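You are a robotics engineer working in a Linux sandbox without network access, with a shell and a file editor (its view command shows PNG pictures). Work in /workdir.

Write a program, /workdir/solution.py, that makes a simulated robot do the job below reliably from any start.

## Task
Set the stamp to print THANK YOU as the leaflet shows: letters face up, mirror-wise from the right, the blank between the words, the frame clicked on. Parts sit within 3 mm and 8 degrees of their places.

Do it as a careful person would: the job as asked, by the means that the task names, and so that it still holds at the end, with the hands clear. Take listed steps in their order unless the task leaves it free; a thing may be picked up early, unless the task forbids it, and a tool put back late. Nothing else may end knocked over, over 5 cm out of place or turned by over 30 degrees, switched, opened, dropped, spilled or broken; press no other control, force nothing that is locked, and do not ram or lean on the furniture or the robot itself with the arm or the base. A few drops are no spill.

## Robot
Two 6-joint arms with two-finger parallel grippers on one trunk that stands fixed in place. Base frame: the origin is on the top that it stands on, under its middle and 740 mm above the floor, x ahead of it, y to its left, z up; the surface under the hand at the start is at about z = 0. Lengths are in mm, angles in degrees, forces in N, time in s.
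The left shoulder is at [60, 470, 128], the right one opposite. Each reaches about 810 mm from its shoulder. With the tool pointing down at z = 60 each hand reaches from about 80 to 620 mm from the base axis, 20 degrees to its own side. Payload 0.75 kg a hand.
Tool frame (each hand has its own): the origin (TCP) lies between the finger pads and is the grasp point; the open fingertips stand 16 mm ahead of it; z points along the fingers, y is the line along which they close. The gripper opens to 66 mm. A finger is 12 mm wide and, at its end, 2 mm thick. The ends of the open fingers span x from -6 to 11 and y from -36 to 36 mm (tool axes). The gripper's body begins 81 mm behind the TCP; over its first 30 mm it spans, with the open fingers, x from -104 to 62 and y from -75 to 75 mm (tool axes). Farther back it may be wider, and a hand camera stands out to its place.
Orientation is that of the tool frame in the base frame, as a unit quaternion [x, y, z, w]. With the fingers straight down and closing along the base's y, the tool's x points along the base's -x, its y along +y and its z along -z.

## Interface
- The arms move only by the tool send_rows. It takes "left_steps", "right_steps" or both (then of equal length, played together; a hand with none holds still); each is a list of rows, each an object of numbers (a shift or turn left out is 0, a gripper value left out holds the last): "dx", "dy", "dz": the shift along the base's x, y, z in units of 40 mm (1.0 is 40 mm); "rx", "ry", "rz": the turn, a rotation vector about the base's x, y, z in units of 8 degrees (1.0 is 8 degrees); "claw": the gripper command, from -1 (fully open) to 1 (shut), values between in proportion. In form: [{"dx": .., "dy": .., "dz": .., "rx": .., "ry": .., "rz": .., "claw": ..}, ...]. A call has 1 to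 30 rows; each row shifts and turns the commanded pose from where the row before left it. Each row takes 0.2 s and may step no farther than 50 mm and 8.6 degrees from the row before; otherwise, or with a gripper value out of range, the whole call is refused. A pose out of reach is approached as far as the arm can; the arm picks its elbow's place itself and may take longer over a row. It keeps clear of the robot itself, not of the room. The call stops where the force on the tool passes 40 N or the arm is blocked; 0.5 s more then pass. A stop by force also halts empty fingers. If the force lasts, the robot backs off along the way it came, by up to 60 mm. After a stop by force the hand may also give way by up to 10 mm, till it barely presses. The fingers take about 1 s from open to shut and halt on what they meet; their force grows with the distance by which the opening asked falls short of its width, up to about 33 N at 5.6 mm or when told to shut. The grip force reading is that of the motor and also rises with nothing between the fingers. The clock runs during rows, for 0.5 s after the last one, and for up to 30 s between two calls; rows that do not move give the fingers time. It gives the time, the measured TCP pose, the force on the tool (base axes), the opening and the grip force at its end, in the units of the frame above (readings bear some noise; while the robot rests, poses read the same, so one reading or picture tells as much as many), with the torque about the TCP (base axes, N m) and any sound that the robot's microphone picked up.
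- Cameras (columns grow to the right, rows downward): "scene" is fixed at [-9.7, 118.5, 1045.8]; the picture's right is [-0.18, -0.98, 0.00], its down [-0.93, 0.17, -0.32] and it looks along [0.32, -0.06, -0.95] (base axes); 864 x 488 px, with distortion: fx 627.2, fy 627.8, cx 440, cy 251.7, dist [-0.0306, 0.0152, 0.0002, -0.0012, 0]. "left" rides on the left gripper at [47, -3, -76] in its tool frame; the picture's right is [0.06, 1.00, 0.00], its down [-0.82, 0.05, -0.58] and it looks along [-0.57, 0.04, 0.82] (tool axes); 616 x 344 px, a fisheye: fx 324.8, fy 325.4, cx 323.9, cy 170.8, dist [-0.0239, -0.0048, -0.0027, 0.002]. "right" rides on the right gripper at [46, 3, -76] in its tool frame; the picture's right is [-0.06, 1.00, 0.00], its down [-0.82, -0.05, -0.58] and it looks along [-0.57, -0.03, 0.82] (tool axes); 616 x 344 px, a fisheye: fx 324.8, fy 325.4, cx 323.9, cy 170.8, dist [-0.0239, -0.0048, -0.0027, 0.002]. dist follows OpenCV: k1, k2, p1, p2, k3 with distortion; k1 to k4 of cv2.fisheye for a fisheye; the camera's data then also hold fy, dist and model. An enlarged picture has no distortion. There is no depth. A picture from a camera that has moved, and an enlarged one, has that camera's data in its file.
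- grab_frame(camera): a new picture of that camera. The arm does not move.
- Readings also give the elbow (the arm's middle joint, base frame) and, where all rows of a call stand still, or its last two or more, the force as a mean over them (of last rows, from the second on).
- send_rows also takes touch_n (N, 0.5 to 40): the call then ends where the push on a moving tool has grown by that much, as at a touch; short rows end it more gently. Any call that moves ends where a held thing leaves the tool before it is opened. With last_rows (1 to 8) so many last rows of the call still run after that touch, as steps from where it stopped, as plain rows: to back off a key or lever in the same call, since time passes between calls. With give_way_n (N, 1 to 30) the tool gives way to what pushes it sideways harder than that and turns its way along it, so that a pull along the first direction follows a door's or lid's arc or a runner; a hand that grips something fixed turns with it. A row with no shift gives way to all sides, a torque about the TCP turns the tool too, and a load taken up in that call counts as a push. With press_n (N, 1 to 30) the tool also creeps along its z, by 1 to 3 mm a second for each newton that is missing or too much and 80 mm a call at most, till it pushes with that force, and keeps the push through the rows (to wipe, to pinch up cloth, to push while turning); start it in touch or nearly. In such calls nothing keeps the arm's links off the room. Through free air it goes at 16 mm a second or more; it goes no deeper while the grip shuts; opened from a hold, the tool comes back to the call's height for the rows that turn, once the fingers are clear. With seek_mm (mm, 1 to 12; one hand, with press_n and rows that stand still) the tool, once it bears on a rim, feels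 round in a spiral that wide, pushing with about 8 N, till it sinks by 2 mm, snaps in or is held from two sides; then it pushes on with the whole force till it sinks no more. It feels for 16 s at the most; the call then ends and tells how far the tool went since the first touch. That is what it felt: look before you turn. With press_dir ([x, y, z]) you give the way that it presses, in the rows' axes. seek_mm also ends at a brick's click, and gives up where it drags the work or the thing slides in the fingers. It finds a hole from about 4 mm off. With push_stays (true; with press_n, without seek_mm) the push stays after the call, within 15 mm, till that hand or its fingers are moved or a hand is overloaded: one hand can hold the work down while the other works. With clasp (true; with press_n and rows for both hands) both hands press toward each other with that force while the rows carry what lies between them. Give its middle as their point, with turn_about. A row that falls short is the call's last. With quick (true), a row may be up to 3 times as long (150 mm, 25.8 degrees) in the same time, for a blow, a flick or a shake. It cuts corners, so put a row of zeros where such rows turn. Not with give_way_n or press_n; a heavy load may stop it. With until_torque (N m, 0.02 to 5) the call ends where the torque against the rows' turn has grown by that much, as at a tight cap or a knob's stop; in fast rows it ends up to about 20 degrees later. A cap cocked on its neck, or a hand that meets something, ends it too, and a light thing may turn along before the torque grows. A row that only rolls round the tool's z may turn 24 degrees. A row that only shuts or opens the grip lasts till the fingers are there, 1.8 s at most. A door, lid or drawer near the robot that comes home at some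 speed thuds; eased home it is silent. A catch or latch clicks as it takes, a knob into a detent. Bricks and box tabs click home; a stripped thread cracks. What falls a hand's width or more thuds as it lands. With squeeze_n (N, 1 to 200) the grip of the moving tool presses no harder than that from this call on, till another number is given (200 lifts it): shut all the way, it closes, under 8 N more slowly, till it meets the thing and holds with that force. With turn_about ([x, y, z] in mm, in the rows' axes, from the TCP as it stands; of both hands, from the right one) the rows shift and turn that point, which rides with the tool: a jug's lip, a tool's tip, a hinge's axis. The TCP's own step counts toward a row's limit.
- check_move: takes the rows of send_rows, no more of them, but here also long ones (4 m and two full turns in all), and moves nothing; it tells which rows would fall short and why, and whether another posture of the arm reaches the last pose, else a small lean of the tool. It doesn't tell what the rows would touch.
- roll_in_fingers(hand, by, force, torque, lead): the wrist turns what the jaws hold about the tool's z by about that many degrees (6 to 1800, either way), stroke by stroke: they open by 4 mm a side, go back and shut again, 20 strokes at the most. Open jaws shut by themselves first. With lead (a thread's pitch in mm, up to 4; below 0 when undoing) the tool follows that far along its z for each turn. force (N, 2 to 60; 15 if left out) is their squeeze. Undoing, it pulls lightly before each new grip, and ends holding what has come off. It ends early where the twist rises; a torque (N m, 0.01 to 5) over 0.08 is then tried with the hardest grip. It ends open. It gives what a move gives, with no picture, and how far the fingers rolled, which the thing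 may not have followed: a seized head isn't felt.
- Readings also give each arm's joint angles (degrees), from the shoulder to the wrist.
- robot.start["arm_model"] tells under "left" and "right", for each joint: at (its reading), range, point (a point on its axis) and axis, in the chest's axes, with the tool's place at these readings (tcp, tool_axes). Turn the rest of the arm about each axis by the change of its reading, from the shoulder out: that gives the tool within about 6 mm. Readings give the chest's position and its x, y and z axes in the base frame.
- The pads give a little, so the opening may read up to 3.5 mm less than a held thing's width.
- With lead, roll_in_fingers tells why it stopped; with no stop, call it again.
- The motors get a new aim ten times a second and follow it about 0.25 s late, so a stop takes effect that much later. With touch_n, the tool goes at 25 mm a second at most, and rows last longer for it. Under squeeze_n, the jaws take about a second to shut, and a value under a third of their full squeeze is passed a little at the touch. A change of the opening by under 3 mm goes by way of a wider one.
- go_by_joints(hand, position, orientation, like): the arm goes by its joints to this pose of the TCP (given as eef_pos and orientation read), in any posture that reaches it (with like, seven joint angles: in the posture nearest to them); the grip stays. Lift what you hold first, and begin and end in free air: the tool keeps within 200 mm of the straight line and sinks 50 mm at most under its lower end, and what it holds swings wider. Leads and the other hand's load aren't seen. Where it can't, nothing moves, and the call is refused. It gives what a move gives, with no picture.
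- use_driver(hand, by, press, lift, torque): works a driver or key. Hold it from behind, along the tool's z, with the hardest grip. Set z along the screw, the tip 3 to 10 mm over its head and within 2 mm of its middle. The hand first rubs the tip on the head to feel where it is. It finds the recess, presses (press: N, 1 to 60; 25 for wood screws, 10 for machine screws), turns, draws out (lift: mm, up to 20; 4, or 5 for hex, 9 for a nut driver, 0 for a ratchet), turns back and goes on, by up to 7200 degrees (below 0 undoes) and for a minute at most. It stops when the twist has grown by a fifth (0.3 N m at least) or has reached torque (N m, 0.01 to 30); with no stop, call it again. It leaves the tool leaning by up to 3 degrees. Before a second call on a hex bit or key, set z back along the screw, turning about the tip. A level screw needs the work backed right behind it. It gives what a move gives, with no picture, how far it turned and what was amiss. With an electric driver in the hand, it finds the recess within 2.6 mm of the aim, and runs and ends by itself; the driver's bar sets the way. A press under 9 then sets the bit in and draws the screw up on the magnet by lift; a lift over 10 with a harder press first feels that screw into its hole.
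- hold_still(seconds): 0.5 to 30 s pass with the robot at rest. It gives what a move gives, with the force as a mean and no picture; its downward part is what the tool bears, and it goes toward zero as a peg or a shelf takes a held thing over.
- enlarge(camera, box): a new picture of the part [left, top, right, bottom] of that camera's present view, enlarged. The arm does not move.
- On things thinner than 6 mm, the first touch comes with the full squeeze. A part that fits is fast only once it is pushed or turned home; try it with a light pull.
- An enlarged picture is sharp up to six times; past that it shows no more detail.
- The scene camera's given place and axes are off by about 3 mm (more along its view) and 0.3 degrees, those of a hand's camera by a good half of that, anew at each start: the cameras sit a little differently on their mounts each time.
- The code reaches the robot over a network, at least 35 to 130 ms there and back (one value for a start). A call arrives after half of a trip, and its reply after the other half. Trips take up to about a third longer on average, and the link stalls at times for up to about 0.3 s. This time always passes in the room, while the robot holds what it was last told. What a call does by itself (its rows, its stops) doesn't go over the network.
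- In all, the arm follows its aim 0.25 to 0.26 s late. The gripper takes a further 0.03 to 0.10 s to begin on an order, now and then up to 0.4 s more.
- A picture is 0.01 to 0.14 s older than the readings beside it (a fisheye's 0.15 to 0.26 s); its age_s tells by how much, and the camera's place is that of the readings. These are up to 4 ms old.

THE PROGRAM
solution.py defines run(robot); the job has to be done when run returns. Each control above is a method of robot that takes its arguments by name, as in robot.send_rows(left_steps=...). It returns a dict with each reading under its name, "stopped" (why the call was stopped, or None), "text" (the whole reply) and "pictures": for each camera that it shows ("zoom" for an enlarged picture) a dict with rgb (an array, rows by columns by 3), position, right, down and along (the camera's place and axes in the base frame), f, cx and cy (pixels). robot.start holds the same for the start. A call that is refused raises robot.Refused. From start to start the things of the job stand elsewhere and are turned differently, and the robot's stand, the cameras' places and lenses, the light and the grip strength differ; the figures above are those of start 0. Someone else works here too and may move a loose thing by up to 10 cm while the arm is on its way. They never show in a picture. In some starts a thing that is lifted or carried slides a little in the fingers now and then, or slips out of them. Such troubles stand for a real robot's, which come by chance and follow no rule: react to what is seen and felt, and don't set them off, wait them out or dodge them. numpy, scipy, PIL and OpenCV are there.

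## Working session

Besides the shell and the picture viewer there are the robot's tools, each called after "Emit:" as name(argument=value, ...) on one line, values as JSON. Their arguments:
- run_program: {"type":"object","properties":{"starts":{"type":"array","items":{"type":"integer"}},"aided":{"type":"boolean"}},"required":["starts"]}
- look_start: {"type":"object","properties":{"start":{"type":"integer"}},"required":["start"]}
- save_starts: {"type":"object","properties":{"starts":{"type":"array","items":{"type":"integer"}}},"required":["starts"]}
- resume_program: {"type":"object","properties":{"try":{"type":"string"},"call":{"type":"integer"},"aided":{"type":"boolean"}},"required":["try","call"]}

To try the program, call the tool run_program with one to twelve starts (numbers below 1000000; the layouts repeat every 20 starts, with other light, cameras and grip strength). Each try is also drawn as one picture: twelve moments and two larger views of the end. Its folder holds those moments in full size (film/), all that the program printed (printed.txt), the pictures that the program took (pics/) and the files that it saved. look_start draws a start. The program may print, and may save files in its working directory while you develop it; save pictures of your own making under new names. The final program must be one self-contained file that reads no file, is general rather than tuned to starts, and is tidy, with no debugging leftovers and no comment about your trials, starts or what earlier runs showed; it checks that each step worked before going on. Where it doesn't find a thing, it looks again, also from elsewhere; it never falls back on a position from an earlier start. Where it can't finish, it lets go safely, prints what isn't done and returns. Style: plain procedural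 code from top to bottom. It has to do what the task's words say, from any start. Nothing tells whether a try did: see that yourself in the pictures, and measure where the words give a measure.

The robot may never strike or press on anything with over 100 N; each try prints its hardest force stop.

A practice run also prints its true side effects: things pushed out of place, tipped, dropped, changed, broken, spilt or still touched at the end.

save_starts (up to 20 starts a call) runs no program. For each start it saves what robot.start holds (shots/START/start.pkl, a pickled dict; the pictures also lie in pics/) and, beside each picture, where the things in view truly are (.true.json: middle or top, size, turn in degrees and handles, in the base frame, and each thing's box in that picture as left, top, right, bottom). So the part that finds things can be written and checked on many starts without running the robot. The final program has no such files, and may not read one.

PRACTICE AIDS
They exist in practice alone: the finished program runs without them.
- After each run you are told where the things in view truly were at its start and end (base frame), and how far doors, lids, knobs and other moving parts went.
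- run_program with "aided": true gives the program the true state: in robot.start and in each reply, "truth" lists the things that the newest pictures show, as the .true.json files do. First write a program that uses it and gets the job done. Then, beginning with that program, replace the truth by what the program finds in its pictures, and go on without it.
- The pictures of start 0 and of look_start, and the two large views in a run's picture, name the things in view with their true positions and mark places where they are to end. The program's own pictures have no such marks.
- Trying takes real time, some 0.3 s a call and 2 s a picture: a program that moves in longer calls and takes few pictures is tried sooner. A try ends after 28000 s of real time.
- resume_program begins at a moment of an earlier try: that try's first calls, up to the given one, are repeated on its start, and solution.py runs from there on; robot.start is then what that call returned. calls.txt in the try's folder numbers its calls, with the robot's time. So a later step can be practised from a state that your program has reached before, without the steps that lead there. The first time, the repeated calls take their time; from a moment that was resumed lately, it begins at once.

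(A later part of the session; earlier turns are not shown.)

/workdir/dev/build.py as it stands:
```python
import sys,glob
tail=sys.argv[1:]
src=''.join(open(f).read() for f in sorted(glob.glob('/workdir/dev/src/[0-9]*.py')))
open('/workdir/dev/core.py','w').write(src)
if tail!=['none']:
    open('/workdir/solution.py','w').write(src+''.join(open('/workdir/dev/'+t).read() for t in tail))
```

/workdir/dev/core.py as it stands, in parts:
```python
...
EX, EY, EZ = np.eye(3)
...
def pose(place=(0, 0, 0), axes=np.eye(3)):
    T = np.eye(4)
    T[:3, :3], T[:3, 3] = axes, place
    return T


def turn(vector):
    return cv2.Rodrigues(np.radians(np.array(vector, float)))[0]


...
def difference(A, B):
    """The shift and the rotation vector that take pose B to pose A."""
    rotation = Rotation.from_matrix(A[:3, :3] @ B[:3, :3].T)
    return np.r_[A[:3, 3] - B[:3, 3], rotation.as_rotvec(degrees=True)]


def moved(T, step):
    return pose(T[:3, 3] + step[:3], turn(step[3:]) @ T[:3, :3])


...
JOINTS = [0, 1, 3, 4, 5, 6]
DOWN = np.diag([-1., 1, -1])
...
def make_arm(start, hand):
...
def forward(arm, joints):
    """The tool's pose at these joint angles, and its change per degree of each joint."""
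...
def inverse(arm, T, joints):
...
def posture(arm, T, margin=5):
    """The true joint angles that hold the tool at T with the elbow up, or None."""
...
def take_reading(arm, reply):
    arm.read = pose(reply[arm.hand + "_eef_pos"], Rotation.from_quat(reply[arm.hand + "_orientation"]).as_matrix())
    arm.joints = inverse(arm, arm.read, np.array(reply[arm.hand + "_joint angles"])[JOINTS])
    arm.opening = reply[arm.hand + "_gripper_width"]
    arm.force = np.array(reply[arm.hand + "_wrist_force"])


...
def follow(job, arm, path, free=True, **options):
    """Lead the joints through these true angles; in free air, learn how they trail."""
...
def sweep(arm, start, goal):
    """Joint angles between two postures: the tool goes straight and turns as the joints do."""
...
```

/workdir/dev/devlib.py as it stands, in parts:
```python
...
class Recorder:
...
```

```bash
cd /workdir; cut -c1-190 runs/006_start5/printed.txt | head -32; python - <<'E'
import pickle
log,tr=pickle.load(open('runs/006_start5/log.pkl','rb'))
for i,(n,kw,r) in enumerate(log):
    if r.get('stopped'): print(i,r['text'][:400].replace('\n',' | '))
E
```

```text
T skip
H skip
A skip
== N left 180 15
 look1 0.87 [-2.8 -2.1  3.1 -1.5  1.6 -1.3]
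 bias [ 0.7  0.2  0.1 -1.5 -0.4  2.5]
 look2 0.87 [ 0.1 -0.1 -0.3 -0.1  0.1  0.1] arm err [ 0.1 -1.1  0.1  0.1 -0.  -0.2]
 grip err [ 0.3  0.3  0.3 -0.   0.3 -0.1] [ 2.3 -0.7  2.2 -0.4 -0.4  0.2] w 14.1 19.8
 h0 sc 0.88 0.83 slip [ 0.3  0.1  0.2 -0.1 -0.1 -0.9] hold [-2.2  1.1 -0.4 -0.5  0.4 -0.3] in seat [ 3.8  1.1 29.   1.4  0.4  0.8] F [  2.7 -13.    1.8]
   left [ 2.1  1.3  0.8  0.2 -0.1  0.2]
 h1 sc 0.86 0.83 slip [-0.   0.2  0.1 -0.4  0.1 -0.1] hold [-0.   0.8 -0.3  0.1  0.1  0. ] in seat [-0.2 -1.3 16.5 -0.5 -0.1 -0.3] F [-0.6  0.1  1.5]
   left [-1.  -1.3  1.  -0.2  0.2 -0.1]
 h2 sc 0.88 0.84 slip [-0.1  0.   0.2 -0.1 -0.   0.1] hold [ 0.4 -0.8  0.1 -0.1 -0.1  0. ] in seat [ 1.8  3.3 14.2  0.5  0.  -0.1] F [-1.2  3.  -0.7]
   down [ -1.2   1.8 -12.4   1.    0.5  -0.1] None
 h3 sc 0.87 0.81 slip [-0.  -0.1  0.1  0.1  0.  -0. ] hold [-0.3  0.   0.  -0.  -0.  -0.1] in seat [ 3.5 -0.8 13.5 -0.5 -0.7  0.1] F [ 0.7 -4.3 12.9]
 h4 sc 0.37 0.82 slip [ 3.1 -3.5 -0.1  0.4 -1.   1.2] hold [-0.1 -0.2 -0.2  0.1 -0.1  0. ] in seat [ 4.7  1.1 10.6 -0.   0.5 -1.2] F [ 1.9 -7.2  9.4]
== K right 0 0
 look1 0.82 [-6.  -5.7  1.7  1.3  3.4 -4. ]
 bias [ 2.4  0.8 -0.7 -3.7 -0.9  0.2]
 look2 0.82 [ 0.4  0.3 -1.  -0.   0.1  0. ] arm err [ 0.1  1.2 -1.   0.   0.2  0. ]
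 grip err [-0.   0.4 -0.9 -0.1  0.3 -0.1] [-0.8 -2.6  0.5 -0.  -0.  -0.1] w 14.0 20.1
 h0 sc 0.84 0.84 slip [-1.1 -1.9  0.1 -0.2 -0.1  0.1] hold [-0.8 -0.3 -1.6  0.   0.5  0.5] in seat [ 0.3 -2.4 32.3  0.6 -0.8 -0.6] F [1.1 0.1 2.1]
   left [ 0.7 -2.8 -7.6 -1.   0.4 -0.1]
 h1 sc 0.45 0.84 slip [ 0.8 -2.1  1.4  1.3 -0.9  0.1] hold [ 0.2  0.6  0.1 -0.   0.  -0.3] in seat [-2.2  0.2 22.7 -0.2 -1.   0.1] F [ 0.3 -1.4  4.7]
   left [ 1.8 -2.9 -6.9 -1.   0.2 -0.1]
 h2 sc 0.65 0.84 slip [ 1.1  4.1 -6.2 -4.9 -2.1 -1.7] hold [ 0.3  0.3 -0.1  0.  -0.   0. ] in seat [-3.6  6.4 28.8  6.  -2.1  1.6] F [-3.4  3.2 18.7]
   down [  2.1  -5.9 -28.6  -4.    1.1   0. ] stopped in row 9 (right hand): the force on the tool passed its limit at 40 N (the readings are from after the stop); the commanded pose is now 
 h3 sc 0.73 0.85 slip [ 0.1  0.2 -1.5 -0.2 -1.7  0.3] hold [-0.1  0.   0.1 -0.   0.  -0. ] in seat [-3.2  7.3 30.8  4.3 -2.  -0.3] F [-0.2  0.4  5. ]
 h4 sc 0.53 0.81 slip [ 0.4 -6.4  0.  -2.1  2.2  0.8] hold [ 0.3 -0.1  0.3  0.1  0.  -0. ] in seat [-3.3  2.6 31.   6.8 -0.  -1.4] F [2.1 4.3 1.4]
== blank right 0 0
 look1 0.75 [-2.1  0.  -1.6 -0.6 -0.3  0.6]
 bias [ 2.1  0.5 -0.5 -3.5 -1.1 -0. ]
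40 time_s: 56.8 | left_eef_pos: [255.3, 361.3, 207.1] | left_orientation: [0.009, 1.0, -0.014, 0.007] | left_wrist_force: [-0.2, 0.5, -0.2] | left_torque: [0.03, 0.01, -0.05] | left_gripper_width: 30.1 | left_grip_force: 0.1 | left_joint angles: [28.2, -26.6, 0.0, 119.7, 1.1, 85.5, 27.0] | left_elbow: [-11.1, 508.0, 422.8] | right_eef_pos: [225.8, -96.0, 78.9] | right_orientation: [0.125, 0.991, 0.007, -0.035] | right_wri
47 time_s: 63.2 | left_eef_pos: [255.4, 361.2, 207.2] | left_orientation: [0.009, 1.0, -0.014, 0.007] | left_wrist_force: [0.0, 0.3, -0.7] | left_torque: [0.04, 0.02, -0.05] | left_gripper_width: 30.1 | left_grip_force: 0.1 | left_joint angles: [28.2, -26.6, 0.0, 119.7, 1.1, 85.5, 27.0] | left_elbow: [-11.1, 508.0, 422.8] | right_eef_pos: [227.9, -92.7, 79.6] | right_orientation: [0.139, 0.988, 0.006, -0.061] | right_wris
103 time_s: 134.6 | left_eef_pos: [150.2, -70.4, 58.7] | left_orientation: [0.982, -0.11, 0.154, 0.005] | left_wrist_force: [-1.3, 3.8, 3.2] | left_mean force: [-3.25, 3.22, 34.98] | left_torque: [0.12, -0.02, 0.1] | left_gripper_width: 30.4 | left_grip_force: 0.6 | left_joint angles: [86.8, 40.6, 0.0, 62.5, -18.2, 74.1, -101.4] | left_elbow: [73.0, 230.1, 317.0] | right_eef_pos: [245.3, -344.3, 232.1] | right_orientation:
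```

View /workdir/runs/006_start5/film.png

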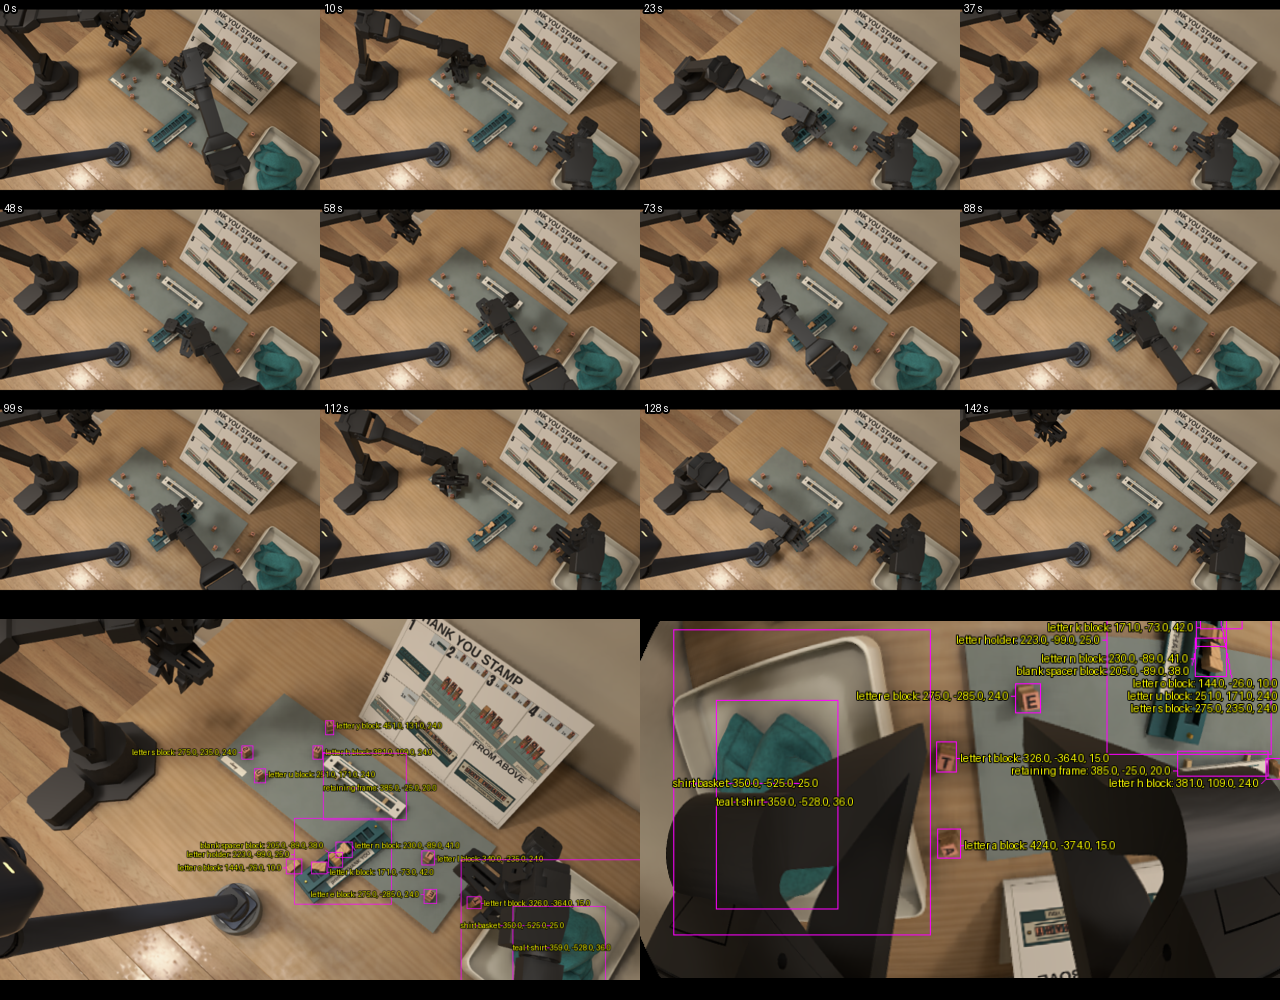

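```bash
cd /workdir; python - <<'E'
import pickle, numpy as np
np.set_printoptions(precision=2,suppress=True,linewidth=200,sign='+',floatmode='fixed')
log,tr=pickle.load(open('runs/006_start5/log.pkl','rb'))
print(log[40][2]['stopped']); print(log[103][2]['stopped'])
print([k for k in log[40][2]])
for h,before,target,lead,way,after,t,free in tr[2:20]:
    print(h[0],'%5.1f'%t,'want',np.clip(target-before,-9.99,9.99),'err',after-target,'e',target+lead-after)
log,tr=pickle.load(open('runs/006_start6/log.pkl','rb'))
print()
for h,before,target,lead,way,after,t,free in tr[-20:]:
    print(h[0],'%5.1f'%t,'want',np.clip(target-before,-9.99,9.99),'err',after-target,'e',target+lead-after)
E
```

```text
stopped in row 2 (right hand): the force on the tool passed its limit at 45 N (the readings are from after the stop); the commanded pose is now the measured one
stopped in row 2 (left hand): the force on the tool passed its limit at 40 N (the readings are from after the stop); the commanded pose is now the measured one
['stopped', 'text', 'time_s', 'left_eef_pos', 'left_orientation', 'left_wrist_force', 'left_torque', 'left_gripper_width', 'left_grip_force', 'left_joint angles', 'left_elbow', 'right_eef_pos', 'right_orientation', 'right_wrist_force', 'right_torque', 'right_gripper_width', 'right_grip_force', 'right_joint angles', 'right_elbow', "right joints allow a turn about the tool's z of", 'chest position', 'chest axes', 'stops so far', 'stopped in row 2 (right hand)', 'truth', 'pictures']
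l   6.6 want [+9.99 +9.99 -9.99 +3.75 -0.40 -9.99] err [+0.29 +0.54 +0.74 -0.20 -0.47 +0.21] e [+0.19 +0.40 +0.38 +0.26 -0.96 -0.19]
l   8.2 want [-0.92 +2.13 +2.67 +1.78 -5.61 -3.24] err [-0.15 -0.17 +0.30 +0.12 -0.17 +0.03] e [-0.26 +0.57 +0.08 +0.14 -0.78 -0.22]
l   9.7 want [+0.29 +1.24 +2.64 +0.21 -3.88 -0.17] err [+0.17 -0.09 +0.16 -0.20 -0.27 +0.33] e [+0.17 +0.66 -0.08 +0.34 -0.51 -0.56]
l  17.6 want [+9.99 +9.99 -9.99 -9.99 +9.71 -9.99] err [-0.07 +1.21 -1.12 +0.21 +0.88 -0.74] e [+0.24 -2.04 +1.04 -0.18 -1.39 +0.79]
l  18.9 want [+0.29 -2.40 +6.91 +0.04 -5.90 +0.95] err [-0.15 +0.58 -0.68 +0.37 +0.55 -0.00] e [+0.39 -2.62 +1.73 -0.24 -1.94 +0.79]
l  19.9 want [+0.15 -0.58 +0.68 -0.35 -0.55 +0.00] err [-0.00 -0.36 +0.63 +0.08 -0.52 -0.02] e [+0.39 -2.26 +1.09 -0.62 -1.42 +0.81]
l  20.8 want [+0.00 +0.36 -0.63 -0.08 +0.52 +0.02] err [+0.20 -0.12 -0.10 -0.40 +0.33 +0.09] e [+0.19 -0.64 +0.39 -0.23 -1.44 +0.70]
l  21.8 want [-0.20 +0.12 +0.10 +0.40 -0.33 -0.09] err [+0.16 +0.02 +0.11 +0.19 -0.32 -0.02] e [-0.37 -0.66 +1.08 -0.11 -1.42 +0.12]
l  22.9 want [-0.03 +0.34 -0.47 -0.07 +0.65 +0.10] err [-0.06 -0.19 +0.20 -0.16 +0.01 +0.19] e [-0.31 -0.47 +0.08 -0.26 -1.13 +0.52]
l  23.9 want [+0.06 +0.19 -0.20 +0.16 +0.00 -0.19] err [-0.05 +0.27 -0.49 +0.43 +0.36 -0.39] e [+0.34 -0.74 +0.58 -0.38 -1.49 +0.31]
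l  24.8 want [+0.05 -0.27 +0.49 -0.43 -0.37 +0.39] err [+0.13 -0.12 +0.41 -0.21 -0.14 +0.20] e [+0.22 -2.13 +0.97 -0.47 -1.28 +0.71]
l  25.8 want [-0.13 +0.12 -0.41 +0.21 +0.14 -0.20] err [-0.05 -0.06 +0.33 -0.23 -0.04 +0.13] e [-0.33 -0.56 -0.16 +0.06 -0.95 -0.01]
l  27.7 want [+0.24 +0.59 +1.42 +0.05 -2.33 +0.93] err [+0.00 -0.85 -0.65 -0.22 +0.44 +0.01] e [+0.27 +0.28 +1.29 +0.28 -1.69 +0.57]
l  30.4 want [+0.88 -2.02 -2.64 +0.09 +4.73 -0.32] err [-0.08 +0.03 -0.17 +0.43 +0.22 -0.40] e [+0.35 -2.10 +0.01 -0.37 -1.17 +0.38]
l  36.9 want [-9.99 -9.99 +9.99 +9.99 +2.16 +9.99] err [+0.15 -1.68 +0.06 -0.48 -0.15 +0.67] e [-0.40 -0.41 +0.76 +0.11 -1.02 +0.32]
r  40.9 want [+9.99 +9.99 -1.11 +0.02 -9.99 -9.99] err [+0.22 +0.47 +0.67 +0.42 +0.21 -0.08] e [+0.63 +0.73 +1.00 -0.32 -2.32 +0.75]
r  42.4 want [-1.76 +3.59 +2.44 +3.88 -6.72 +0.38] err [+0.03 -0.32 +0.19 -0.22 +0.08 +0.16] e [+0.01 +1.05 +0.82 -0.10 -2.40 +1.19]
r  43.9 want [+0.00 +3.22 +1.44 +0.47 -4.45 -0.33] err [+0.07 -0.30 +0.18 -0.26 -0.11 +0.18] e [-0.00 +1.35 +0.64 +0.15 -2.28 +0.41]

r  95.9 want [+0.08 +1.57 +0.92 +0.10 -2.48 -0.51] err [+0.04 -0.18 +0.10 -0.02 -0.29 +0.29] e [+0.13 +0.77 +0.78 +0.71 -1.65 -1.23]
r  99.6 want [-0.71 -4.12 -0.86 -0.58 +5.01 +0.41] err [+0.08 +0.32 -0.33 -0.02 +0.12 -0.23] e [-0.52 -1.22 +0.41 +0.41 -1.76 -0.11]
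r 103.5 want [-9.99 -9.99 +9.99 -9.99 +9.99 -9.99] err [-0.06 -0.36 -0.59 +0.66 -0.05 -0.43] e [-0.46 -0.86 +1.80 -0.25 -1.72 -0.29]
l 108.9 want [+9.99 +9.99 -9.99 -0.07 +3.01 -9.99] err [+0.24 +0.81 +0.67 -0.20 -0.32 -0.06] e [+0.16 -0.20 +0.81 +0.05 -1.16 -0.01]
l 110.6 want [+0.88 +0.31 +4.81 -1.42 -4.59 -0.76] err [+0.05 +0.03 -0.01 -0.12 +0.25 +0.22] e [+0.11 -0.23 +0.82 +0.17 -1.41 -0.24]
l 112.2 want [-0.16 +0.81 +2.83 -0.03 -3.86 -0.10] err [-0.14 +0.02 -0.24 -0.09 +0.23 -0.10] e [-0.34 -0.25 +1.07 +0.25 -1.64 -0.14]
l 113.3 want [+0.14 -0.02 +0.24 +0.08 -0.23 +0.10] err [+0.05 -0.02 +0.06 +0.49 -0.18 -0.00] e [+0.20 -1.74 +1.01 +0.06 -1.46 +0.47]
l 114.3 want [-0.05 +0.02 -0.06 -0.49 +0.18 +0.00] err [-0.18 -0.06 +0.24 +0.11 -0.03 +0.09] e [-0.22 -0.18 -0.03 -0.35 -1.13 +0.38]
l 119.9 want [+9.99 +5.08 -9.99 +0.32 +9.99 +9.99] err [+0.21 +0.80 -1.79 +0.09 +0.99 -0.23] e [+0.17 -2.48 +2.57 -0.14 -2.42 +0.70]
l 121.6 want [-0.12 +1.36 +1.17 -0.77 -2.20 +0.30] err [-0.19 -0.72 +1.68 -0.34 -1.03 +0.12] e [-0.24 -0.26 +0.89 -0.09 -1.39 +0.58]
l 122.6 want [+0.19 +0.72 -1.68 +0.34 +1.03 -0.12] err [-0.02 -0.13 +0.38 +0.18 +0.09 -0.07] e [+0.38 -0.13 -0.30 +0.03 -1.18 +0.04]
l 123.6 want [+0.02 +0.13 -0.38 -0.18 -0.09 +0.07] err [+0.11 +0.75 -1.40 -0.10 +0.24 -0.12] e [+0.27 -0.88 +1.10 -0.17 -1.72 +0.76]
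l 124.8 want [-0.11 -0.75 +1.40 +0.10 -0.24 +0.12] err [-0.02 -0.21 +0.41 +0.04 +0.09 +0.25] e [-0.30 -2.17 +1.49 +0.09 -1.81 +0.51]
l 126.0 want [-0.03 -0.58 +1.37 +0.26 -1.22 -0.17] err [-0.07 +0.16 -0.48 -0.03 +0.38 -0.19] e [-0.23 -2.33 +1.97 +0.12 -2.18 +0.10]
l 127.0 want [+0.07 -0.16 +0.48 +0.03 -0.38 +0.19] err [+0.07 +0.03 +0.30 -0.03 -0.27 -0.03] e [+0.30 -2.36 +1.67 +0.15 -1.91 +0.73]
l 128.0 want [-0.07 -0.03 -0.30 +0.03 +0.27 +0.03] err [-0.02 -0.64 +0.47 +0.10 -0.43 +0.20] e [-0.28 -1.72 +0.41 +0.05 -1.19 +0.53]
l 129.0 want [+0.02 +0.64 -0.47 -0.10 +0.43 -0.20] err [-0.08 +0.08 +0.33 -0.13 +0.05 -0.18] e [+0.40 -0.30 +0.07 -0.12 -1.23 +0.10]
l 131.0 want [+0.08 +0.26 +1.97 -0.13 -2.36 +0.26] err [+0.11 +0.60 -1.43 -0.21 +1.28 +0.10] e [+0.29 -0.90 +2.30 +0.09 -2.82 +0.61]
l 134.1 want [+0.06 -0.01 -6.66 +0.00 +6.67 -0.06] err [+0.07 +0.21 -0.33 +0.17 +0.08 +0.01] e [+0.33 -0.51 +0.40 -0.02 -1.31 +0.10]
l 138.1 want [-9.99 -9.99 +9.99 +0.83 -8.32 +9.99] err [-0.33 -1.68 +0.16 +0.30 -0.11 -0.16] e [+0.07 -0.32 +1.04 -0.12 -1.20 +0.86]
```

```bash
cd /workdir; sed -n '/^def run/,$p' runs/003_start4/solution.py | head -60; python - <<'E'
import sys; sys.path.insert(0,'dev')
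from core import *
import pickle
np.set_printoptions(precision=2,suppress=True,linewidth=200,sign='+',floatmode='fixed')
L=pickle.load(open('runs/003_start4/log.pkl','rb'))
if isinstance(L,tuple): L=L[-1]
st=pickle.load(open('shots/4/start.pkl','rb')); arm=make_arm(st,'right')
prev=None;n=0
for e in L:
    if e[0]=='pic' or e[1]!='right': continue
    take_reading(arm,e[4]); c=inverse(arm,pose(e[2],e[3]),arm.joints)
    if prev is not None and 6<n<52: print(str(e[0])[:6].ljust(6),'dc',(c-prev[0])[[0,1,2,4]],'dq',(arm.joints-prev[1])[[0,1,2,4]],'e',(c-arm.joints))
    prev=c,arm.joints; n+=1
E
```

```text
def run(robot):
    log=[]
    S={'r':robot.start}
    cmd={h:[np.array(robot.start[h+'_eef_pos']),Rot.from_quat(robot.start[h+'_orientation']).as_matrix()] for h in ('left','right')}
    def go(h,p,R,tag='',n=None,claw=None,**kw):
        d=np.array(p,float)-cmd[h][0]; w=Rot.from_matrix(R@cmd[h][1].T).as_rotvec(degrees=True)
        n=n or int(max(1,np.ceil(np.linalg.norm(d)/25),np.ceil(np.linalg.norm(w)/8)))
        row=dict(zip(('dx','dy','dz','rx','ry','rz'),map(float,list(d/40/n)+list(w/8/n))))
        if claw is not None: row['claw']=claw
        r=getattr(robot,'send_rows')(**{h+'_steps':[row]*n},**kw)
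        cmd[h]=[np.array(p,float),R]; S['r']=r
        Rm=Rot.from_quat(r[h+'_orientation']).as_matrix()
        print(tag,r['time_s'],np.round(p,1),'err',np.round(np.array(r[h+'_eef_pos'])-p,1),np.round(Rot.from_matrix(Rm@R.T).as_rotvec(degrees=True),1),r[h+'_wrist_force'],r[h+'_gripper_width'],r['stopped'])
        log.append((tag,np.array(p,float),R,{k:v for k,v in r.items() if k!='pictures'}))
    def pic(h,box=None):
        r=robot.enlarge(camera=h,box=box) if box else robot.grab_frame(camera=h)
        log.append(('pic',r['pictures'],r.get('truth')))
    for box in ([395,200,465,260],[455,200,525,260],[390,160,460,210],[450,160,520,210]): pic('scene',box)
    h='right'
    go(h,[200,-25,150],ry(30)@DOWN,'top'); pic(h); pic(h,[158,20,458,320]); 
    R=rz(-90)@DOWN
    p=np.array([291.,-25,90])
    go(h,p,R,'above'); pic(h); pic(h,[208,0,408,200])
    p=np.array([291.,-25,70])
    go(h,p,R,'above',claw=0.55); pic(h); pic(h,[208,0,408,200])
    robot.hold_still(seconds=1)
    go(h,p,R,'still'); pic(h,[208,0,408,200])
    for ax in range(3):
        for s in [1]*8+[-1]*12+[1]*4:
            p=p.copy(); p[ax]+=s*0.7
            go(h,p,R,'step%d'%ax); 
            if len(log)%2==0: pic(h,[208,0,408,200])
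    go(h,p,R,'shut',claw=1); go(h,p,R,'shut',claw=1);pic(h); pic(h,[208,0,408,200])
    pickle.dump(log,open('log.pkl','wb'))Traceback (most recent call last):
  File "<stdin>", line 10, in <module>
ValueError: The truth value of an array with more than one element is ambiguous. Use a.any() or a.all()
```

```bash
cd /workdir
python - <<'E'
import sys; sys.path.insert(0,'dev')
from core import *
import pickle
np.set_printoptions(precision=2,suppress=True,linewidth=200,sign='+',floatmode='fixed')
L=pickle.load(open('runs/003_start4/log.pkl','rb'))
st=pickle.load(open('shots/4/start.pkl','rb')); arm=make_arm(st,'right')
prev=None;n=0
for e in L:
    if e[0]=='pic': continue
    take_reading(arm,e[3]); c=inverse(arm,pose(e[1],e[2]),arm.joints)
    if prev is not None and (2<n<28 or 50<n<72): print(str(e[0])[:6].ljust(6),'dc',(c-prev[0])[[0,1,2,4]],'dq',(arm.joints-prev[1])[[0,1,2,4]],'e',(c-arm.joints))
    prev=c,arm.joints; n+=1
E
```

```text
still  dc [-0.00 -0.00 +0.00 -0.00] dq [+0.05 +0.07 -0.01 +0.09] e [-0.18 -0.06 +0.01 +1.21 -1.17 -0.32]
step0  dc [-0.07 +0.07 -0.12 +0.05] dq [+0.02 +0.00 -0.03 +0.02] e [-0.26 +0.00 -0.08 +1.21 -1.14 -0.41]
step0  dc [-0.07 +0.07 -0.12 +0.05] dq [-0.06 +0.08 -0.02 +0.16] e [-0.27 -0.01 -0.18 +1.14 -1.25 -0.40]
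step0  dc [-0.07 +0.07 -0.12 +0.05] dq [+0.00 -0.03 +0.05 -0.02] e [-0.35 +0.08 -0.34 +1.14 -1.18 -0.48]
step0  dc [-0.07 +0.07 -0.12 +0.05] dq [-0.00 +0.02 -0.06 +0.04] e [-0.42 +0.13 -0.40 +1.14 -1.16 -0.54]
step0  dc [-0.07 +0.07 -0.12 +0.05] dq [+0.00 +0.00 +0.00 +0.00] e [-0.49 +0.20 -0.52 +1.14 -1.12 -0.61]
step0  dc [-0.07 +0.07 -0.12 +0.05] dq [-0.00 +0.03 -0.05 +0.02] e [-0.55 +0.24 -0.59 +1.14 -1.09 -0.68]
step0  dc [-0.07 +0.07 -0.12 +0.05] dq [+0.04 +0.07 -0.13 +0.10] e [-0.67 +0.24 -0.57 +1.25 -1.14 -0.82]
step0  dc [-0.07 +0.07 -0.12 +0.05] dq [-0.00 +0.03 -0.05 +0.02] e [-0.73 +0.28 -0.64 +1.25 -1.11 -0.88]
step0  dc [+0.07 -0.07 +0.12 -0.05] dq [-0.00 +0.03 -0.05 +0.02] e [-0.66 +0.18 -0.48 +1.25 -1.18 -0.81]
step0  dc [+0.07 -0.07 +0.12 -0.05] dq [+0.03 -0.05 +0.08 -0.03] e [-0.61 +0.16 -0.44 +1.25 -1.19 -0.76]
step0  dc [+0.07 -0.07 +0.12 -0.05] dq [-0.01 -0.07 +0.10 -0.03] e [-0.54 +0.16 -0.42 +1.25 -1.21 -0.69]
step0  dc [+0.07 -0.07 +0.12 -0.05] dq [+0.00 +0.00 +0.00 +0.00] e [-0.47 +0.10 -0.31 +1.25 -1.26 -0.62]
step0  dc [+0.07 -0.07 +0.12 -0.05] dq [+0.01 +0.02 -0.03 +0.01] e [-0.40 +0.01 -0.16 +1.25 -1.33 -0.55]
step0  dc [+0.07 -0.07 +0.12 -0.05] dq [+0.00 +0.05 -0.07 +0.02] e [-0.33 -0.11 +0.03 +1.25 -1.39 -0.48]
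step0  dc [+0.07 -0.07 +0.12 -0.05] dq [+0.01 -0.01 +0.02 -0.01] e [-0.27 -0.16 +0.13 +1.25 -1.43 -0.42]
step0  dc [+0.07 -0.07 +0.12 -0.05] dq [+0.01 +0.02 -0.02 -0.00] e [-0.20 -0.25 +0.26 +1.25 -1.48 -0.35]
step0  dc [+0.07 -0.07 +0.11 -0.05] dq [+0.07 +0.08 -0.11 +0.03] e [-0.20 -0.41 +0.48 +1.25 -1.56 -0.52]
step0  dc [+0.07 -0.07 +0.11 -0.05] dq [+0.04 -0.05 +0.20 -0.26] e [-0.17 -0.43 +0.40 +1.28 -1.35 -0.50]
step0  dc [+0.07 -0.07 +0.11 -0.05] dq [+0.01 +0.07 -0.09 +0.14] e [-0.11 -0.56 +0.61 +1.25 -1.53 -0.42]
step0  dc [+0.07 -0.07 +0.11 -0.05] dq [+0.14 -0.07 +0.18 -0.11] e [-0.18 -0.56 +0.54 +1.24 -1.47 -0.49]
step0  dc [-0.07 +0.07 -0.11 +0.05] dq [+0.01 -0.02 +0.06 -0.04] e [-0.25 -0.47 +0.37 +1.24 -1.39 -0.57]
step0  dc [-0.07 +0.07 -0.11 +0.05] dq [+0.00 -0.00 +0.00 +0.00] e [-0.32 -0.40 +0.26 +1.24 -1.34 -0.64]
step0  dc [-0.07 +0.07 -0.11 +0.05] dq [+0.01 -0.00 +0.03 -0.02] e [-0.41 -0.33 +0.12 +1.24 -1.27 -0.72]
step0  dc [-0.07 +0.07 -0.11 +0.05] dq [-0.00 -0.00 +0.00 -0.00] e [-0.48 -0.27 +0.01 +1.24 -1.22 -0.79]
step1  dc [+0.04 +0.13 -0.22 +0.09] dq [-0.04 -0.13 +0.17 -0.19] e [-0.50 -0.70 -0.44 +1.21 -1.18 -0.66]
step2  dc [-0.00 -0.04 -0.07 +0.11] dq [+0.05 -0.01 -0.28 +0.18] e [-0.54 -0.72 -0.23 +1.25 -1.25 -0.71]
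step2  dc [-0.00 -0.04 -0.07 +0.11] dq [+0.04 -0.00 -0.03 +0.07] e [-0.58 -0.76 -0.27 +1.36 -1.22 -0.77]
step2  dc [-0.00 -0.04 -0.07 +0.11] dq [-0.05 +0.09 -0.22 +0.34] e [-0.53 -0.89 -0.12 +1.28 -1.45 -0.69]
step2  dc [-0.00 -0.04 -0.07 +0.11] dq [-0.02 -0.10 +0.13 -0.17] e [-0.51 -0.83 -0.32 +1.21 -1.16 -0.65]
step2  dc [-0.00 -0.04 -0.07 +0.11] dq [+0.03 +0.01 -0.08 +0.21] e [-0.54 -0.88 -0.31 +1.28 -1.26 -0.70]
step2  dc [-0.00 -0.04 -0.07 +0.11] dq [+0.01 +0.01 -0.05 +0.04] e [-0.54 -0.93 -0.34 +1.28 -1.20 -0.71]
step2  dc [-0.00 -0.04 -0.07 +0.11] dq [-0.01 +0.02 -0.07 +0.05] e [-0.54 -0.98 -0.34 +1.28 -1.14 -0.70]
step2  dc [-0.00 -0.04 -0.07 +0.11] dq [-0.03 -0.10 +0.12 +0.09] e [-0.50 -0.91 -0.54 +1.25 -1.11 -0.66]
step2  dc [+0.00 +0.04 +0.07 -0.11] dq [+0.00 -0.01 -0.02 +0.03] e [-0.50 -0.87 -0.45 +1.25 -1.26 -0.66]
step2  dc [+0.00 +0.04 +0.07 -0.11] dq [+0.01 +0.00 -0.05 -0.06] e [-0.52 -0.83 -0.33 +1.28 -1.30 -0.68]
step2  dc [+0.00 +0.04 +0.07 -0.11] dq [+0.02 +0.10 -0.18 +0.08] e [-0.53 -0.89 -0.08 +1.28 -1.49 -0.69]
step2  dc [+0.00 +0.04 +0.07 -0.11] dq [+0.02 -0.09 +0.13 -0.26] e [-0.56 -0.77 -0.14 +1.36 -1.34 -0.74]
step2  dc [+0.00 +0.04 +0.07 -0.11] dq [-0.04 -0.01 +0.00 -0.02] e [-0.52 -0.71 -0.07 +1.25 -1.42 -0.67]
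step2  dc [+0.00 +0.04 +0.07 -0.11] dq [+0.02 -0.04 +0.06 -0.24] e [-0.54 -0.64 -0.06 +1.32 -1.29 -0.72]
step2  dc [+0.00 +0.04 +0.07 -0.11] dq [+0.01 +0.02 -0.03 +0.01] e [-0.55 -0.62 +0.05 +1.32 -1.42 -0.72]
step2  dc [+0.00 +0.04 +0.07 -0.11] dq [+0.00 -0.01 -0.01 +0.02] e [-0.55 -0.57 +0.13 +1.32 -1.54 -0.72]
step2  dc [+0.00 +0.04 +0.07 -0.11] dq [-0.02 -0.09 +0.13 -0.29] e [-0.52 -0.44 +0.07 +1.28 -1.36 -0.69]
step2  dc [+0.00 +0.04 +0.07 -0.11] dq [+0.01 +0.02 -0.02 -0.11] e [-0.54 -0.42 +0.16 +1.32 -1.36 -0.72]
step2  dc [+0.00 +0.04 +0.07 -0.11] dq [-0.02 -0.04 +0.07 -0.17] e [-0.51 -0.34 +0.16 +1.25 -1.30 -0.68]
step2  dc [+0.00 +0.04 +0.07 -0.11] dq [-0.00 +0.03 +0.05 -0.08] e [-0.51 -0.33 +0.18 +1.25 -1.33 -0.68]
```

```bash
cd /workdir; python - <<'E'
import sys; sys.path.insert(0,'dev')
from core import *
import pickle
np.set_printoptions(precision=2,suppress=True,linewidth=200,sign='+',floatmode='fixed')
L=pickle.load(open('runs/003_start4/log.pkl','rb'))
st=pickle.load(open('shots/4/start.pkl','rb')); arm=make_arm(st,'right')
n=0
for e in L:
    if e[0]=='pic': continue
    r=e[3]
    if 2<n<16 or 52<n<62: print(e[0],e[1].round(1),r['right_eef_pos'],r['right_orientation'],r['right_joint angles'],r['right_elbow'])
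    n+=1
log,tr=pickle.load(open('runs/006_start6/log.pkl','rb'))
for n,kw,r in log[-12:-3]:
    if n=='enlarge': print({k:(v.tolist() if hasattr(v,'tolist') else v) for k,v in r['pictures']['zoom'].items() if k!='rgb'})
    else: print(r['left_eef_pos'],r['left_orientation'],r['left_joint angles'])
E
```

```text
still [+291.00  -25.00  +70.00] [291.4, -29.8, 69.6] [0.706, 0.708, -0.007, 0.013] [62.7, 32.6, 0.0, 72.7, -1.2, 75.8, 152.8] [157.0, -281.9, 349.0]
step0 [+291.70  -25.00  +70.00] [291.3, -29.7, 69.7] [0.706, 0.708, -0.007, 0.013] [62.7, 32.6, 0.0, 72.7, -1.2, 75.8, 152.8] [157.0, -281.9, 349.0]
step0 [+292.40  -25.00  +70.00] [291.3, -30.3, 69.1] [0.706, 0.708, -0.009, 0.013] [62.7, 32.7, 0.0, 72.7, -1.2, 76.0, 152.8] [156.9, -281.0, 348.2]
step0 [+293.10  -25.00  +70.00] [291.2, -30.4, 69.1] [0.706, 0.708, -0.009, 0.013] [62.7, 32.7, 0.0, 72.7, -1.2, 76.0, 152.8] [156.9, -281.0, 348.2]
step0 [+293.80  -25.00  +70.00] [291.3, -30.3, 69.2] [0.706, 0.708, -0.009, 0.013] [62.7, 32.7, 0.0, 72.6, -1.2, 76.0, 152.8] [156.9, -281.0, 348.2]
step0 [+294.50  -25.00  +70.00] [291.3, -30.3, 69.2] [0.706, 0.708, -0.009, 0.013] [62.7, 32.7, 0.0, 72.6, -1.2, 76.0, 152.8] [156.9, -281.0, 348.2]
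step0 [+295.20  -25.00  +70.00] [291.4, -30.2, 69.2] [0.706, 0.708, -0.009, 0.013] [62.7, 32.8, 0.0, 72.6, -1.2, 76.0, 152.8] [156.9, -281.0, 348.2]
step0 [+295.90  -25.00  +70.00] [291.5, -30.0, 69.3] [0.706, 0.708, -0.009, 0.014] [62.7, 32.8, 0.0, 72.5, -1.2, 76.1, 152.8] [156.9, -281.0, 348.2]
step0 [+296.60  -25.00  +70.00] [291.6, -29.9, 69.3] [0.706, 0.708, -0.009, 0.014] [62.7, 32.9, 0.0, 72.4, -1.2, 76.2, 152.8] [156.9, -281.0, 348.2]
step0 [+295.90  -25.00  +70.00] [291.7, -29.8, 69.3] [0.706, 0.708, -0.009, 0.014] [62.7, 32.9, 0.0, 72.3, -1.2, 76.2, 152.8] [158.1, -280.9, 347.9]
step0 [+295.20  -25.00  +70.00] [291.4, -29.9, 69.3] [0.706, 0.708, -0.009, 0.014] [62.7, 32.9, 0.0, 72.3, -1.2, 76.2, 152.8] [158.1, -280.9, 347.9]
step0 [+294.50  -25.00  +70.00] [291.3, -30.2, 69.4] [0.706, 0.708, -0.009, 0.014] [62.7, 32.9, 0.0, 72.3, -1.2, 76.3, 152.8] [158.1, -280.9, 347.9]
step0 [+293.80  -25.00  +70.00] [291.3, -30.2, 69.4] [0.706, 0.708, -0.009, 0.014] [62.7, 32.9, 0.0, 72.3, -1.2, 76.3, 152.8] [158.1, -280.9, 347.9]
step2 [+291.00  -25.00  +71.40] [287.7, -30.4, 63.6] [0.706, 0.708, -0.015, 0.017] [63.1, 33.3, 0.0, 72.7, -1.3, 76.2, 153.3] [157.0, -279.0, 345.8]
step2 [+291.00  -25.00  +72.10] [287.8, -30.7, 63.9] [0.706, 0.708, -0.017, 0.017] [63.1, 33.3, 0.0, 72.7, -1.3, 76.4, 153.3] [157.0, -279.0, 345.8]
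step2 [+291.00  -25.00  +72.80] [287.8, -30.6, 64.1] [0.706, 0.708, -0.016, 0.016] [63.1, 33.3, 0.0, 72.6, -1.3, 76.4, 153.3] [157.0, -279.0, 345.8]
step2 [+291.00  -25.00  +73.50] [287.6, -30.9, 64.4] [0.706, 0.708, -0.017, 0.017] [63.1, 33.3, 0.0, 72.6, -1.3, 76.5, 153.3] [157.0, -279.0, 345.8]
step2 [+291.00  -25.00  +74.20] [287.6, -30.8, 64.6] [0.706, 0.708, -0.017, 0.017] [63.1, 33.3, 0.0, 72.6, -1.3, 76.5, 153.3] [157.0, -279.0, 345.8]
step2 [+291.00  -25.00  +74.90] [287.7, -30.7, 64.8] [0.706, 0.708, -0.017, 0.017] [63.1, 33.3, 0.0, 72.6, -1.3, 76.6, 153.3] [157.0, -279.0, 345.8]
step2 [+291.00  -25.00  +75.60] [287.5, -31.5, 65.1] [0.706, 0.708, -0.018, 0.017] [63.1, 33.3, 0.0, 72.6, -1.3, 76.8, 153.3] [157.0, -279.0, 345.8]
step2 [+291.00  -25.00  +74.90] [287.5, -31.5, 65.3] [0.706, 0.708, -0.018, 0.017] [63.1, 33.2, 0.0, 72.5, -1.3, 76.8, 153.3] [157.0, -279.0, 345.8]
step2 [+291.00  -25.00  +74.20] [287.7, -31.1, 65.5] [0.706, 0.708, -0.017, 0.017] [63.1, 33.2, 0.0, 72.5, -1.3, 76.6, 153.3] [157.0, -279.0, 345.8]
{'position': [290.5, -1.3, 143.9], 'right': [0.9993, 0.033, 0.0217], 'down': [0.016, -0.841, 0.5407], 'along': [0.0362, -0.5399, -0.8409], 'f': 548.4, 'cx': 302.7, 'cy': 361.3, 'age_s': 0.19}
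[294.8, -45.1, 66.1] [0.718, 0.696, 0.019, -0.005] [66.1, 51.0, 0.0, 39.9, -1.8, 90.4, -25.7]
[293.4, -45.3, 63.3] [0.718, 0.696, 0.019, -0.005] [66.3, 50.8, 0.0, 40.8, -1.9, 89.6, -25.5]
[294.1, -45.7, 69.0] [0.716, 0.698, 0.016, 0.0] [66.2, 50.2, 0.0, 40.9, -1.7, 89.6, -25.2]
[294.5, -43.4, 62.7] [0.718, 0.696, 0.021, -0.008] [66.2, 51.0, 0.0, 40.6, -2.0, 90.2, -25.7]
{'position': [291.3, -0.7, 139.9], 'right': [0.9994, 0.0249, 0.0217], 'down': [0.0092, -0.8414, 0.5403], 'along': [0.0317, -0.5397, -0.8412], 'f': 537.5, 'cx': 308.9, 'cy': 353.8, 'age_s': 0.181}
[294.6, -45.3, 51.2] [0.718, 0.695, 0.026, -0.009] [66.4, 52.1, 0.0, 40.6, -2.4, 89.2, -25.5]
{'position': [291.0, -3.2, 129.0], 'right': [0.9993, 0.0256, 0.0257], 'down': [0.0078, -0.8441, 0.5361], 'along': [0.0354, -0.5355, -0.8438], 'f': 496.8, 'cx': 303.9, 'cy': 330.7, 'age_s': 0.174}
[298.0, -46.3, 49.3] [0.717, 0.697, 0.024, -0.002] [66.2, 51.9, 0.0, 41.5, -2.5, 87.8, -25.4]
```

```bash
cd /workdir; cat > dev/b1.py <<'E'
import sys; sys.path.insert(0,'dev')
from core import *
import pickle
np.set_printoptions(precision=2,suppress=True,linewidth=200,sign='+',floatmode='fixed')
def table(run,s,h,t0,t1):
    log=pickle.load(open(f'runs/{run}_start{s}/log.pkl','rb'))[0]
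    st=pickle.load(open(f'shots/{s}/start.pkl','rb')); arm=make_arm(st,h); C=arm.command; prev=None; out=[]
    for n,kw,r in log:
        if n!='send_rows': continue
        rows=kw.get(h+'_steps',[])
        for row in rows: C=moved(C,np.array([row.get(k,0) for k in('dx','dy','dz','rx','ry','rz')])*[40,40,40,8,8,8])
        q=np.array(r[h+'_joint angles'])[JOINTS]; c=inverse(arm,C,q)
        if prev is not None and t0<r['time_s']<t1: print('%6.1f %2d'%(r['time_s'],len(rows)),'dc',np.clip(c-prev[0],-9.99,9.99),'dq',np.clip(q-prev[1],-9.99,9.99),'e',c-q)
        prev=c,q; out.append((r['time_s'],c,q))
    return out
if __name__=='__main__':
    table('006',6,'left',118,132); print(); table('006',5,'left',17,28)
E
python dev/b1.py
```

```text
 119.9 16 dc [+9.99 +3.61 -9.99 +0.34 +9.99 +9.99] dq [+9.99 +6.00 -9.99 +0.40 +9.99 +9.99] e [+0.21 -2.44 +2.46 -0.09 -2.36 +0.69]
 121.6  4 dc [-0.74 +3.28 +0.34 -1.11 -1.87 +0.20] dq [-0.30 +1.00 +2.10 -1.10 -2.90 +0.30] e [-0.22 -0.16 +0.69 -0.10 -1.33 +0.59]
 122.6  2 dc [+0.79 +0.72 -2.48 +0.64 +1.33 -0.72] dq [+0.20 +0.50 -1.20 +0.60 +1.10 -0.30] e [+0.37 +0.05 -0.58 -0.06 -1.09 +0.17]
 123.6  2 dc [+0.02 +0.13 -0.38 -0.48 -0.39 +0.67] dq [+0.10 +1.00 -1.90 -0.40 +0.20 +0.10] e [+0.29 -0.82 +0.93 -0.13 -1.69 +0.73]
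 124.8  2 dc [-0.71 -2.25 +2.20 +0.40 -0.24 +0.12] dq [-0.10 -1.10 +2.00 +0.10 -0.30 +0.40] e [-0.32 -1.97 +1.13 +0.16 -1.63 +0.45]
 126.0  2 dc [-0.06 -0.40 +0.96 +0.29 -1.21 -0.85] dq [-0.20 -0.20 +0.40 +0.40 -0.80 -0.50] e [-0.18 -2.17 +1.69 +0.06 -2.04 +0.11]
 127.0  2 dc [+0.67 -0.16 +0.48 +0.03 -0.38 +0.79] dq [+0.20 -0.20 +0.90 -0.10 -0.80 +0.20] e [+0.29 -2.12 +1.27 +0.19 -1.62 +0.69]
 128.0  2 dc [-0.67 -0.03 -1.10 +0.03 +0.57 +0.03] dq [-0.10 -0.60 +0.10 +0.20 +0.00 +0.30] e [-0.28 -1.55 +0.07 +0.02 -1.05 +0.42]
 129.0  2 dc [+0.62 +2.14 -0.47 -0.40 +0.43 -0.80] dq [+0.00 +0.80 -0.30 -0.30 +0.60 -0.50] e [+0.35 -0.22 -0.10 -0.08 -1.22 +0.12]
 131.0  6 dc [+0.13 +0.65 +2.06 -0.29 -2.34 +0.71] dq [+0.20 +1.10 +0.00 -0.40 -1.00 +0.20] e [+0.28 -0.66 +1.96 +0.03 -2.57 +0.63]

  17.6 28 dc [+9.99 +9.99 -9.99 -9.99 +9.99 -9.99] dq [+9.99 +9.99 -9.99 -9.99 +9.99 -9.99] e [+0.23 -2.14 +1.14 -0.22 -1.43 +0.73]
  18.9  3 dc [+0.16 -2.16 +6.40 +0.25 -5.43 +0.73] dq [+0.00 -1.70 +5.90 +0.30 -5.00 +0.60] e [+0.39 -2.60 +1.65 -0.27 -1.86 +0.86]
  19.9  2 dc [+0.15 -0.58 +0.68 -0.65 -0.55 +0.00] dq [+0.10 -0.80 +1.10 -0.30 -0.90 +0.00] e [+0.45 -2.37 +1.23 -0.62 -1.51 +0.86]
  20.8  2 dc [+0.00 +1.86 -1.43 -0.08 +0.82 +0.00] dq [+0.20 +0.20 -0.70 -0.50 +0.80 +0.10] e [+0.25 -0.71 +0.50 -0.20 -1.49 +0.76]
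  21.8  2 dc [-0.60 +0.12 +0.90 +0.70 -0.63 -0.69] dq [+0.00 +0.00 +0.40 +0.60 -0.80 +0.00] e [-0.35 -0.59 +1.00 -0.11 -1.32 +0.07]
  22.9  2 dc [-0.16 +0.34 -1.29 -0.51 +1.13 +0.46] dq [-0.20 +0.30 -0.50 -0.30 +1.10 -0.10] e [-0.32 -0.55 +0.21 -0.32 -1.28 +0.63]
  23.9  2 dc [+0.66 +0.19 -0.20 +0.46 -0.00 -0.79] dq [+0.00 +0.50 -0.70 +0.50 +0.40 -0.50] e [+0.34 -0.87 +0.72 -0.36 -1.68 +0.34]
  24.8  2 dc [+0.05 -1.77 +1.29 -0.73 -0.31 +0.99] dq [+0.10 -0.40 +0.90 -0.50 -0.60 +0.60] e [+0.29 -2.24 +1.11 -0.58 -1.39 +0.73]
  25.8  2 dc [-0.73 +1.62 -1.21 +0.51 +0.44 -0.80] dq [-0.10 +0.00 +0.00 -0.10 +0.00 -0.10] e [-0.33 -0.62 -0.10 +0.02 -0.95 +0.03]
  27.7  6 dc [+0.69 +0.80 +1.81 -0.01 -2.25 +1.26] dq [+0.10 -0.10 +0.40 -0.20 -1.50 +0.60] e [+0.26 +0.27 +1.32 +0.21 -1.70 +0.69]
```

```bash
cd /workdir; cat > dev/x2.py <<'E'
def run(robot):
    robot=Recorder(robot)
    job=Record(robot=robot,trace=[],arms={h:make_arm(robot.start,h) for h in('left','right')})
    goals={'left':pose((400,30,90),DOWN),'right':pose((280,-190,90),turn(EZ*60)@DOWN)}
    A=job.arms; out=[]
    for h,a in A.items(): follow(job,a,sweep(a,a.joints,posture(a,goals[h])),rest=2)
    c={h:inverse(a,a.command,a.joints) for h,a in A.items()}
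    def note(tag,r): out.append((tag,r['time_s'],{h:(c[h].copy(),np.array(r[h+'_joint angles'])[JOINTS],np.array(r[h+'_eef_pos']),r[h+'_orientation']) for h in A}))
    def step(tag,d,n=1,rest=0):
        rows={h:[] for h in A}
        for h,a in A.items():
            for k in range(n):
                c[h]=c[h]+np.array(d)/n; T=forward(a,c[h])[0]; s=difference(T,a.command)/[40,40,40,8,8,8]; a.command=T
                rows[h].append(dict(zip(("dx","dy","dz","rx","ry","rz"),map(float,s))))
            rows[h]+=[{'dx':0.}]*rest
        note(tag,robot.send_rows(left_steps=rows['left'],right_steps=rows['right']))
    big=np.array([1,2.2,-2.2,1,1.2,1]); small=np.array([.15,.2,-.3,.15,.15,.15])
    for s in (1,-1):
        step('big',s*big)
        for k in range(3): note('hold',robot.hold_still(seconds=.5))
        for k in range(2): step('zero',np.zeros(6))
        for k in range(3):
            step('small',s*small); note('hold',robot.hold_still(seconds=.5))
    for s in (1,-1):
        step('ramp',s*big*1.3,6)
        for k in range(2): note('hold',robot.hold_still(seconds=.5))
        note('hold5',robot.hold_still(seconds=5))
    for s in (1,-1):
        for k in range(14): step('small',s*small*1.3)
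    for s in (1,-1):
        for h,a in A.items():
            c[h]=c[h]+s*big; a.command=T=forward(a,c[h])[0]
            r=robot.go_by_joints(hand=h,position=T[:3,3].tolist(),orientation=Rotation.from_matrix(T[:3,:3]).as_quat().tolist()); note('joints',r)
        for k in range(2): note('hold',robot.hold_still(seconds=.5))
        step('zero',np.zeros(6))
    pickle.dump(out,open('out.pkl','wb'))
E
python dev/build.py devlib.py x2.py
```

```text
(no output)
```

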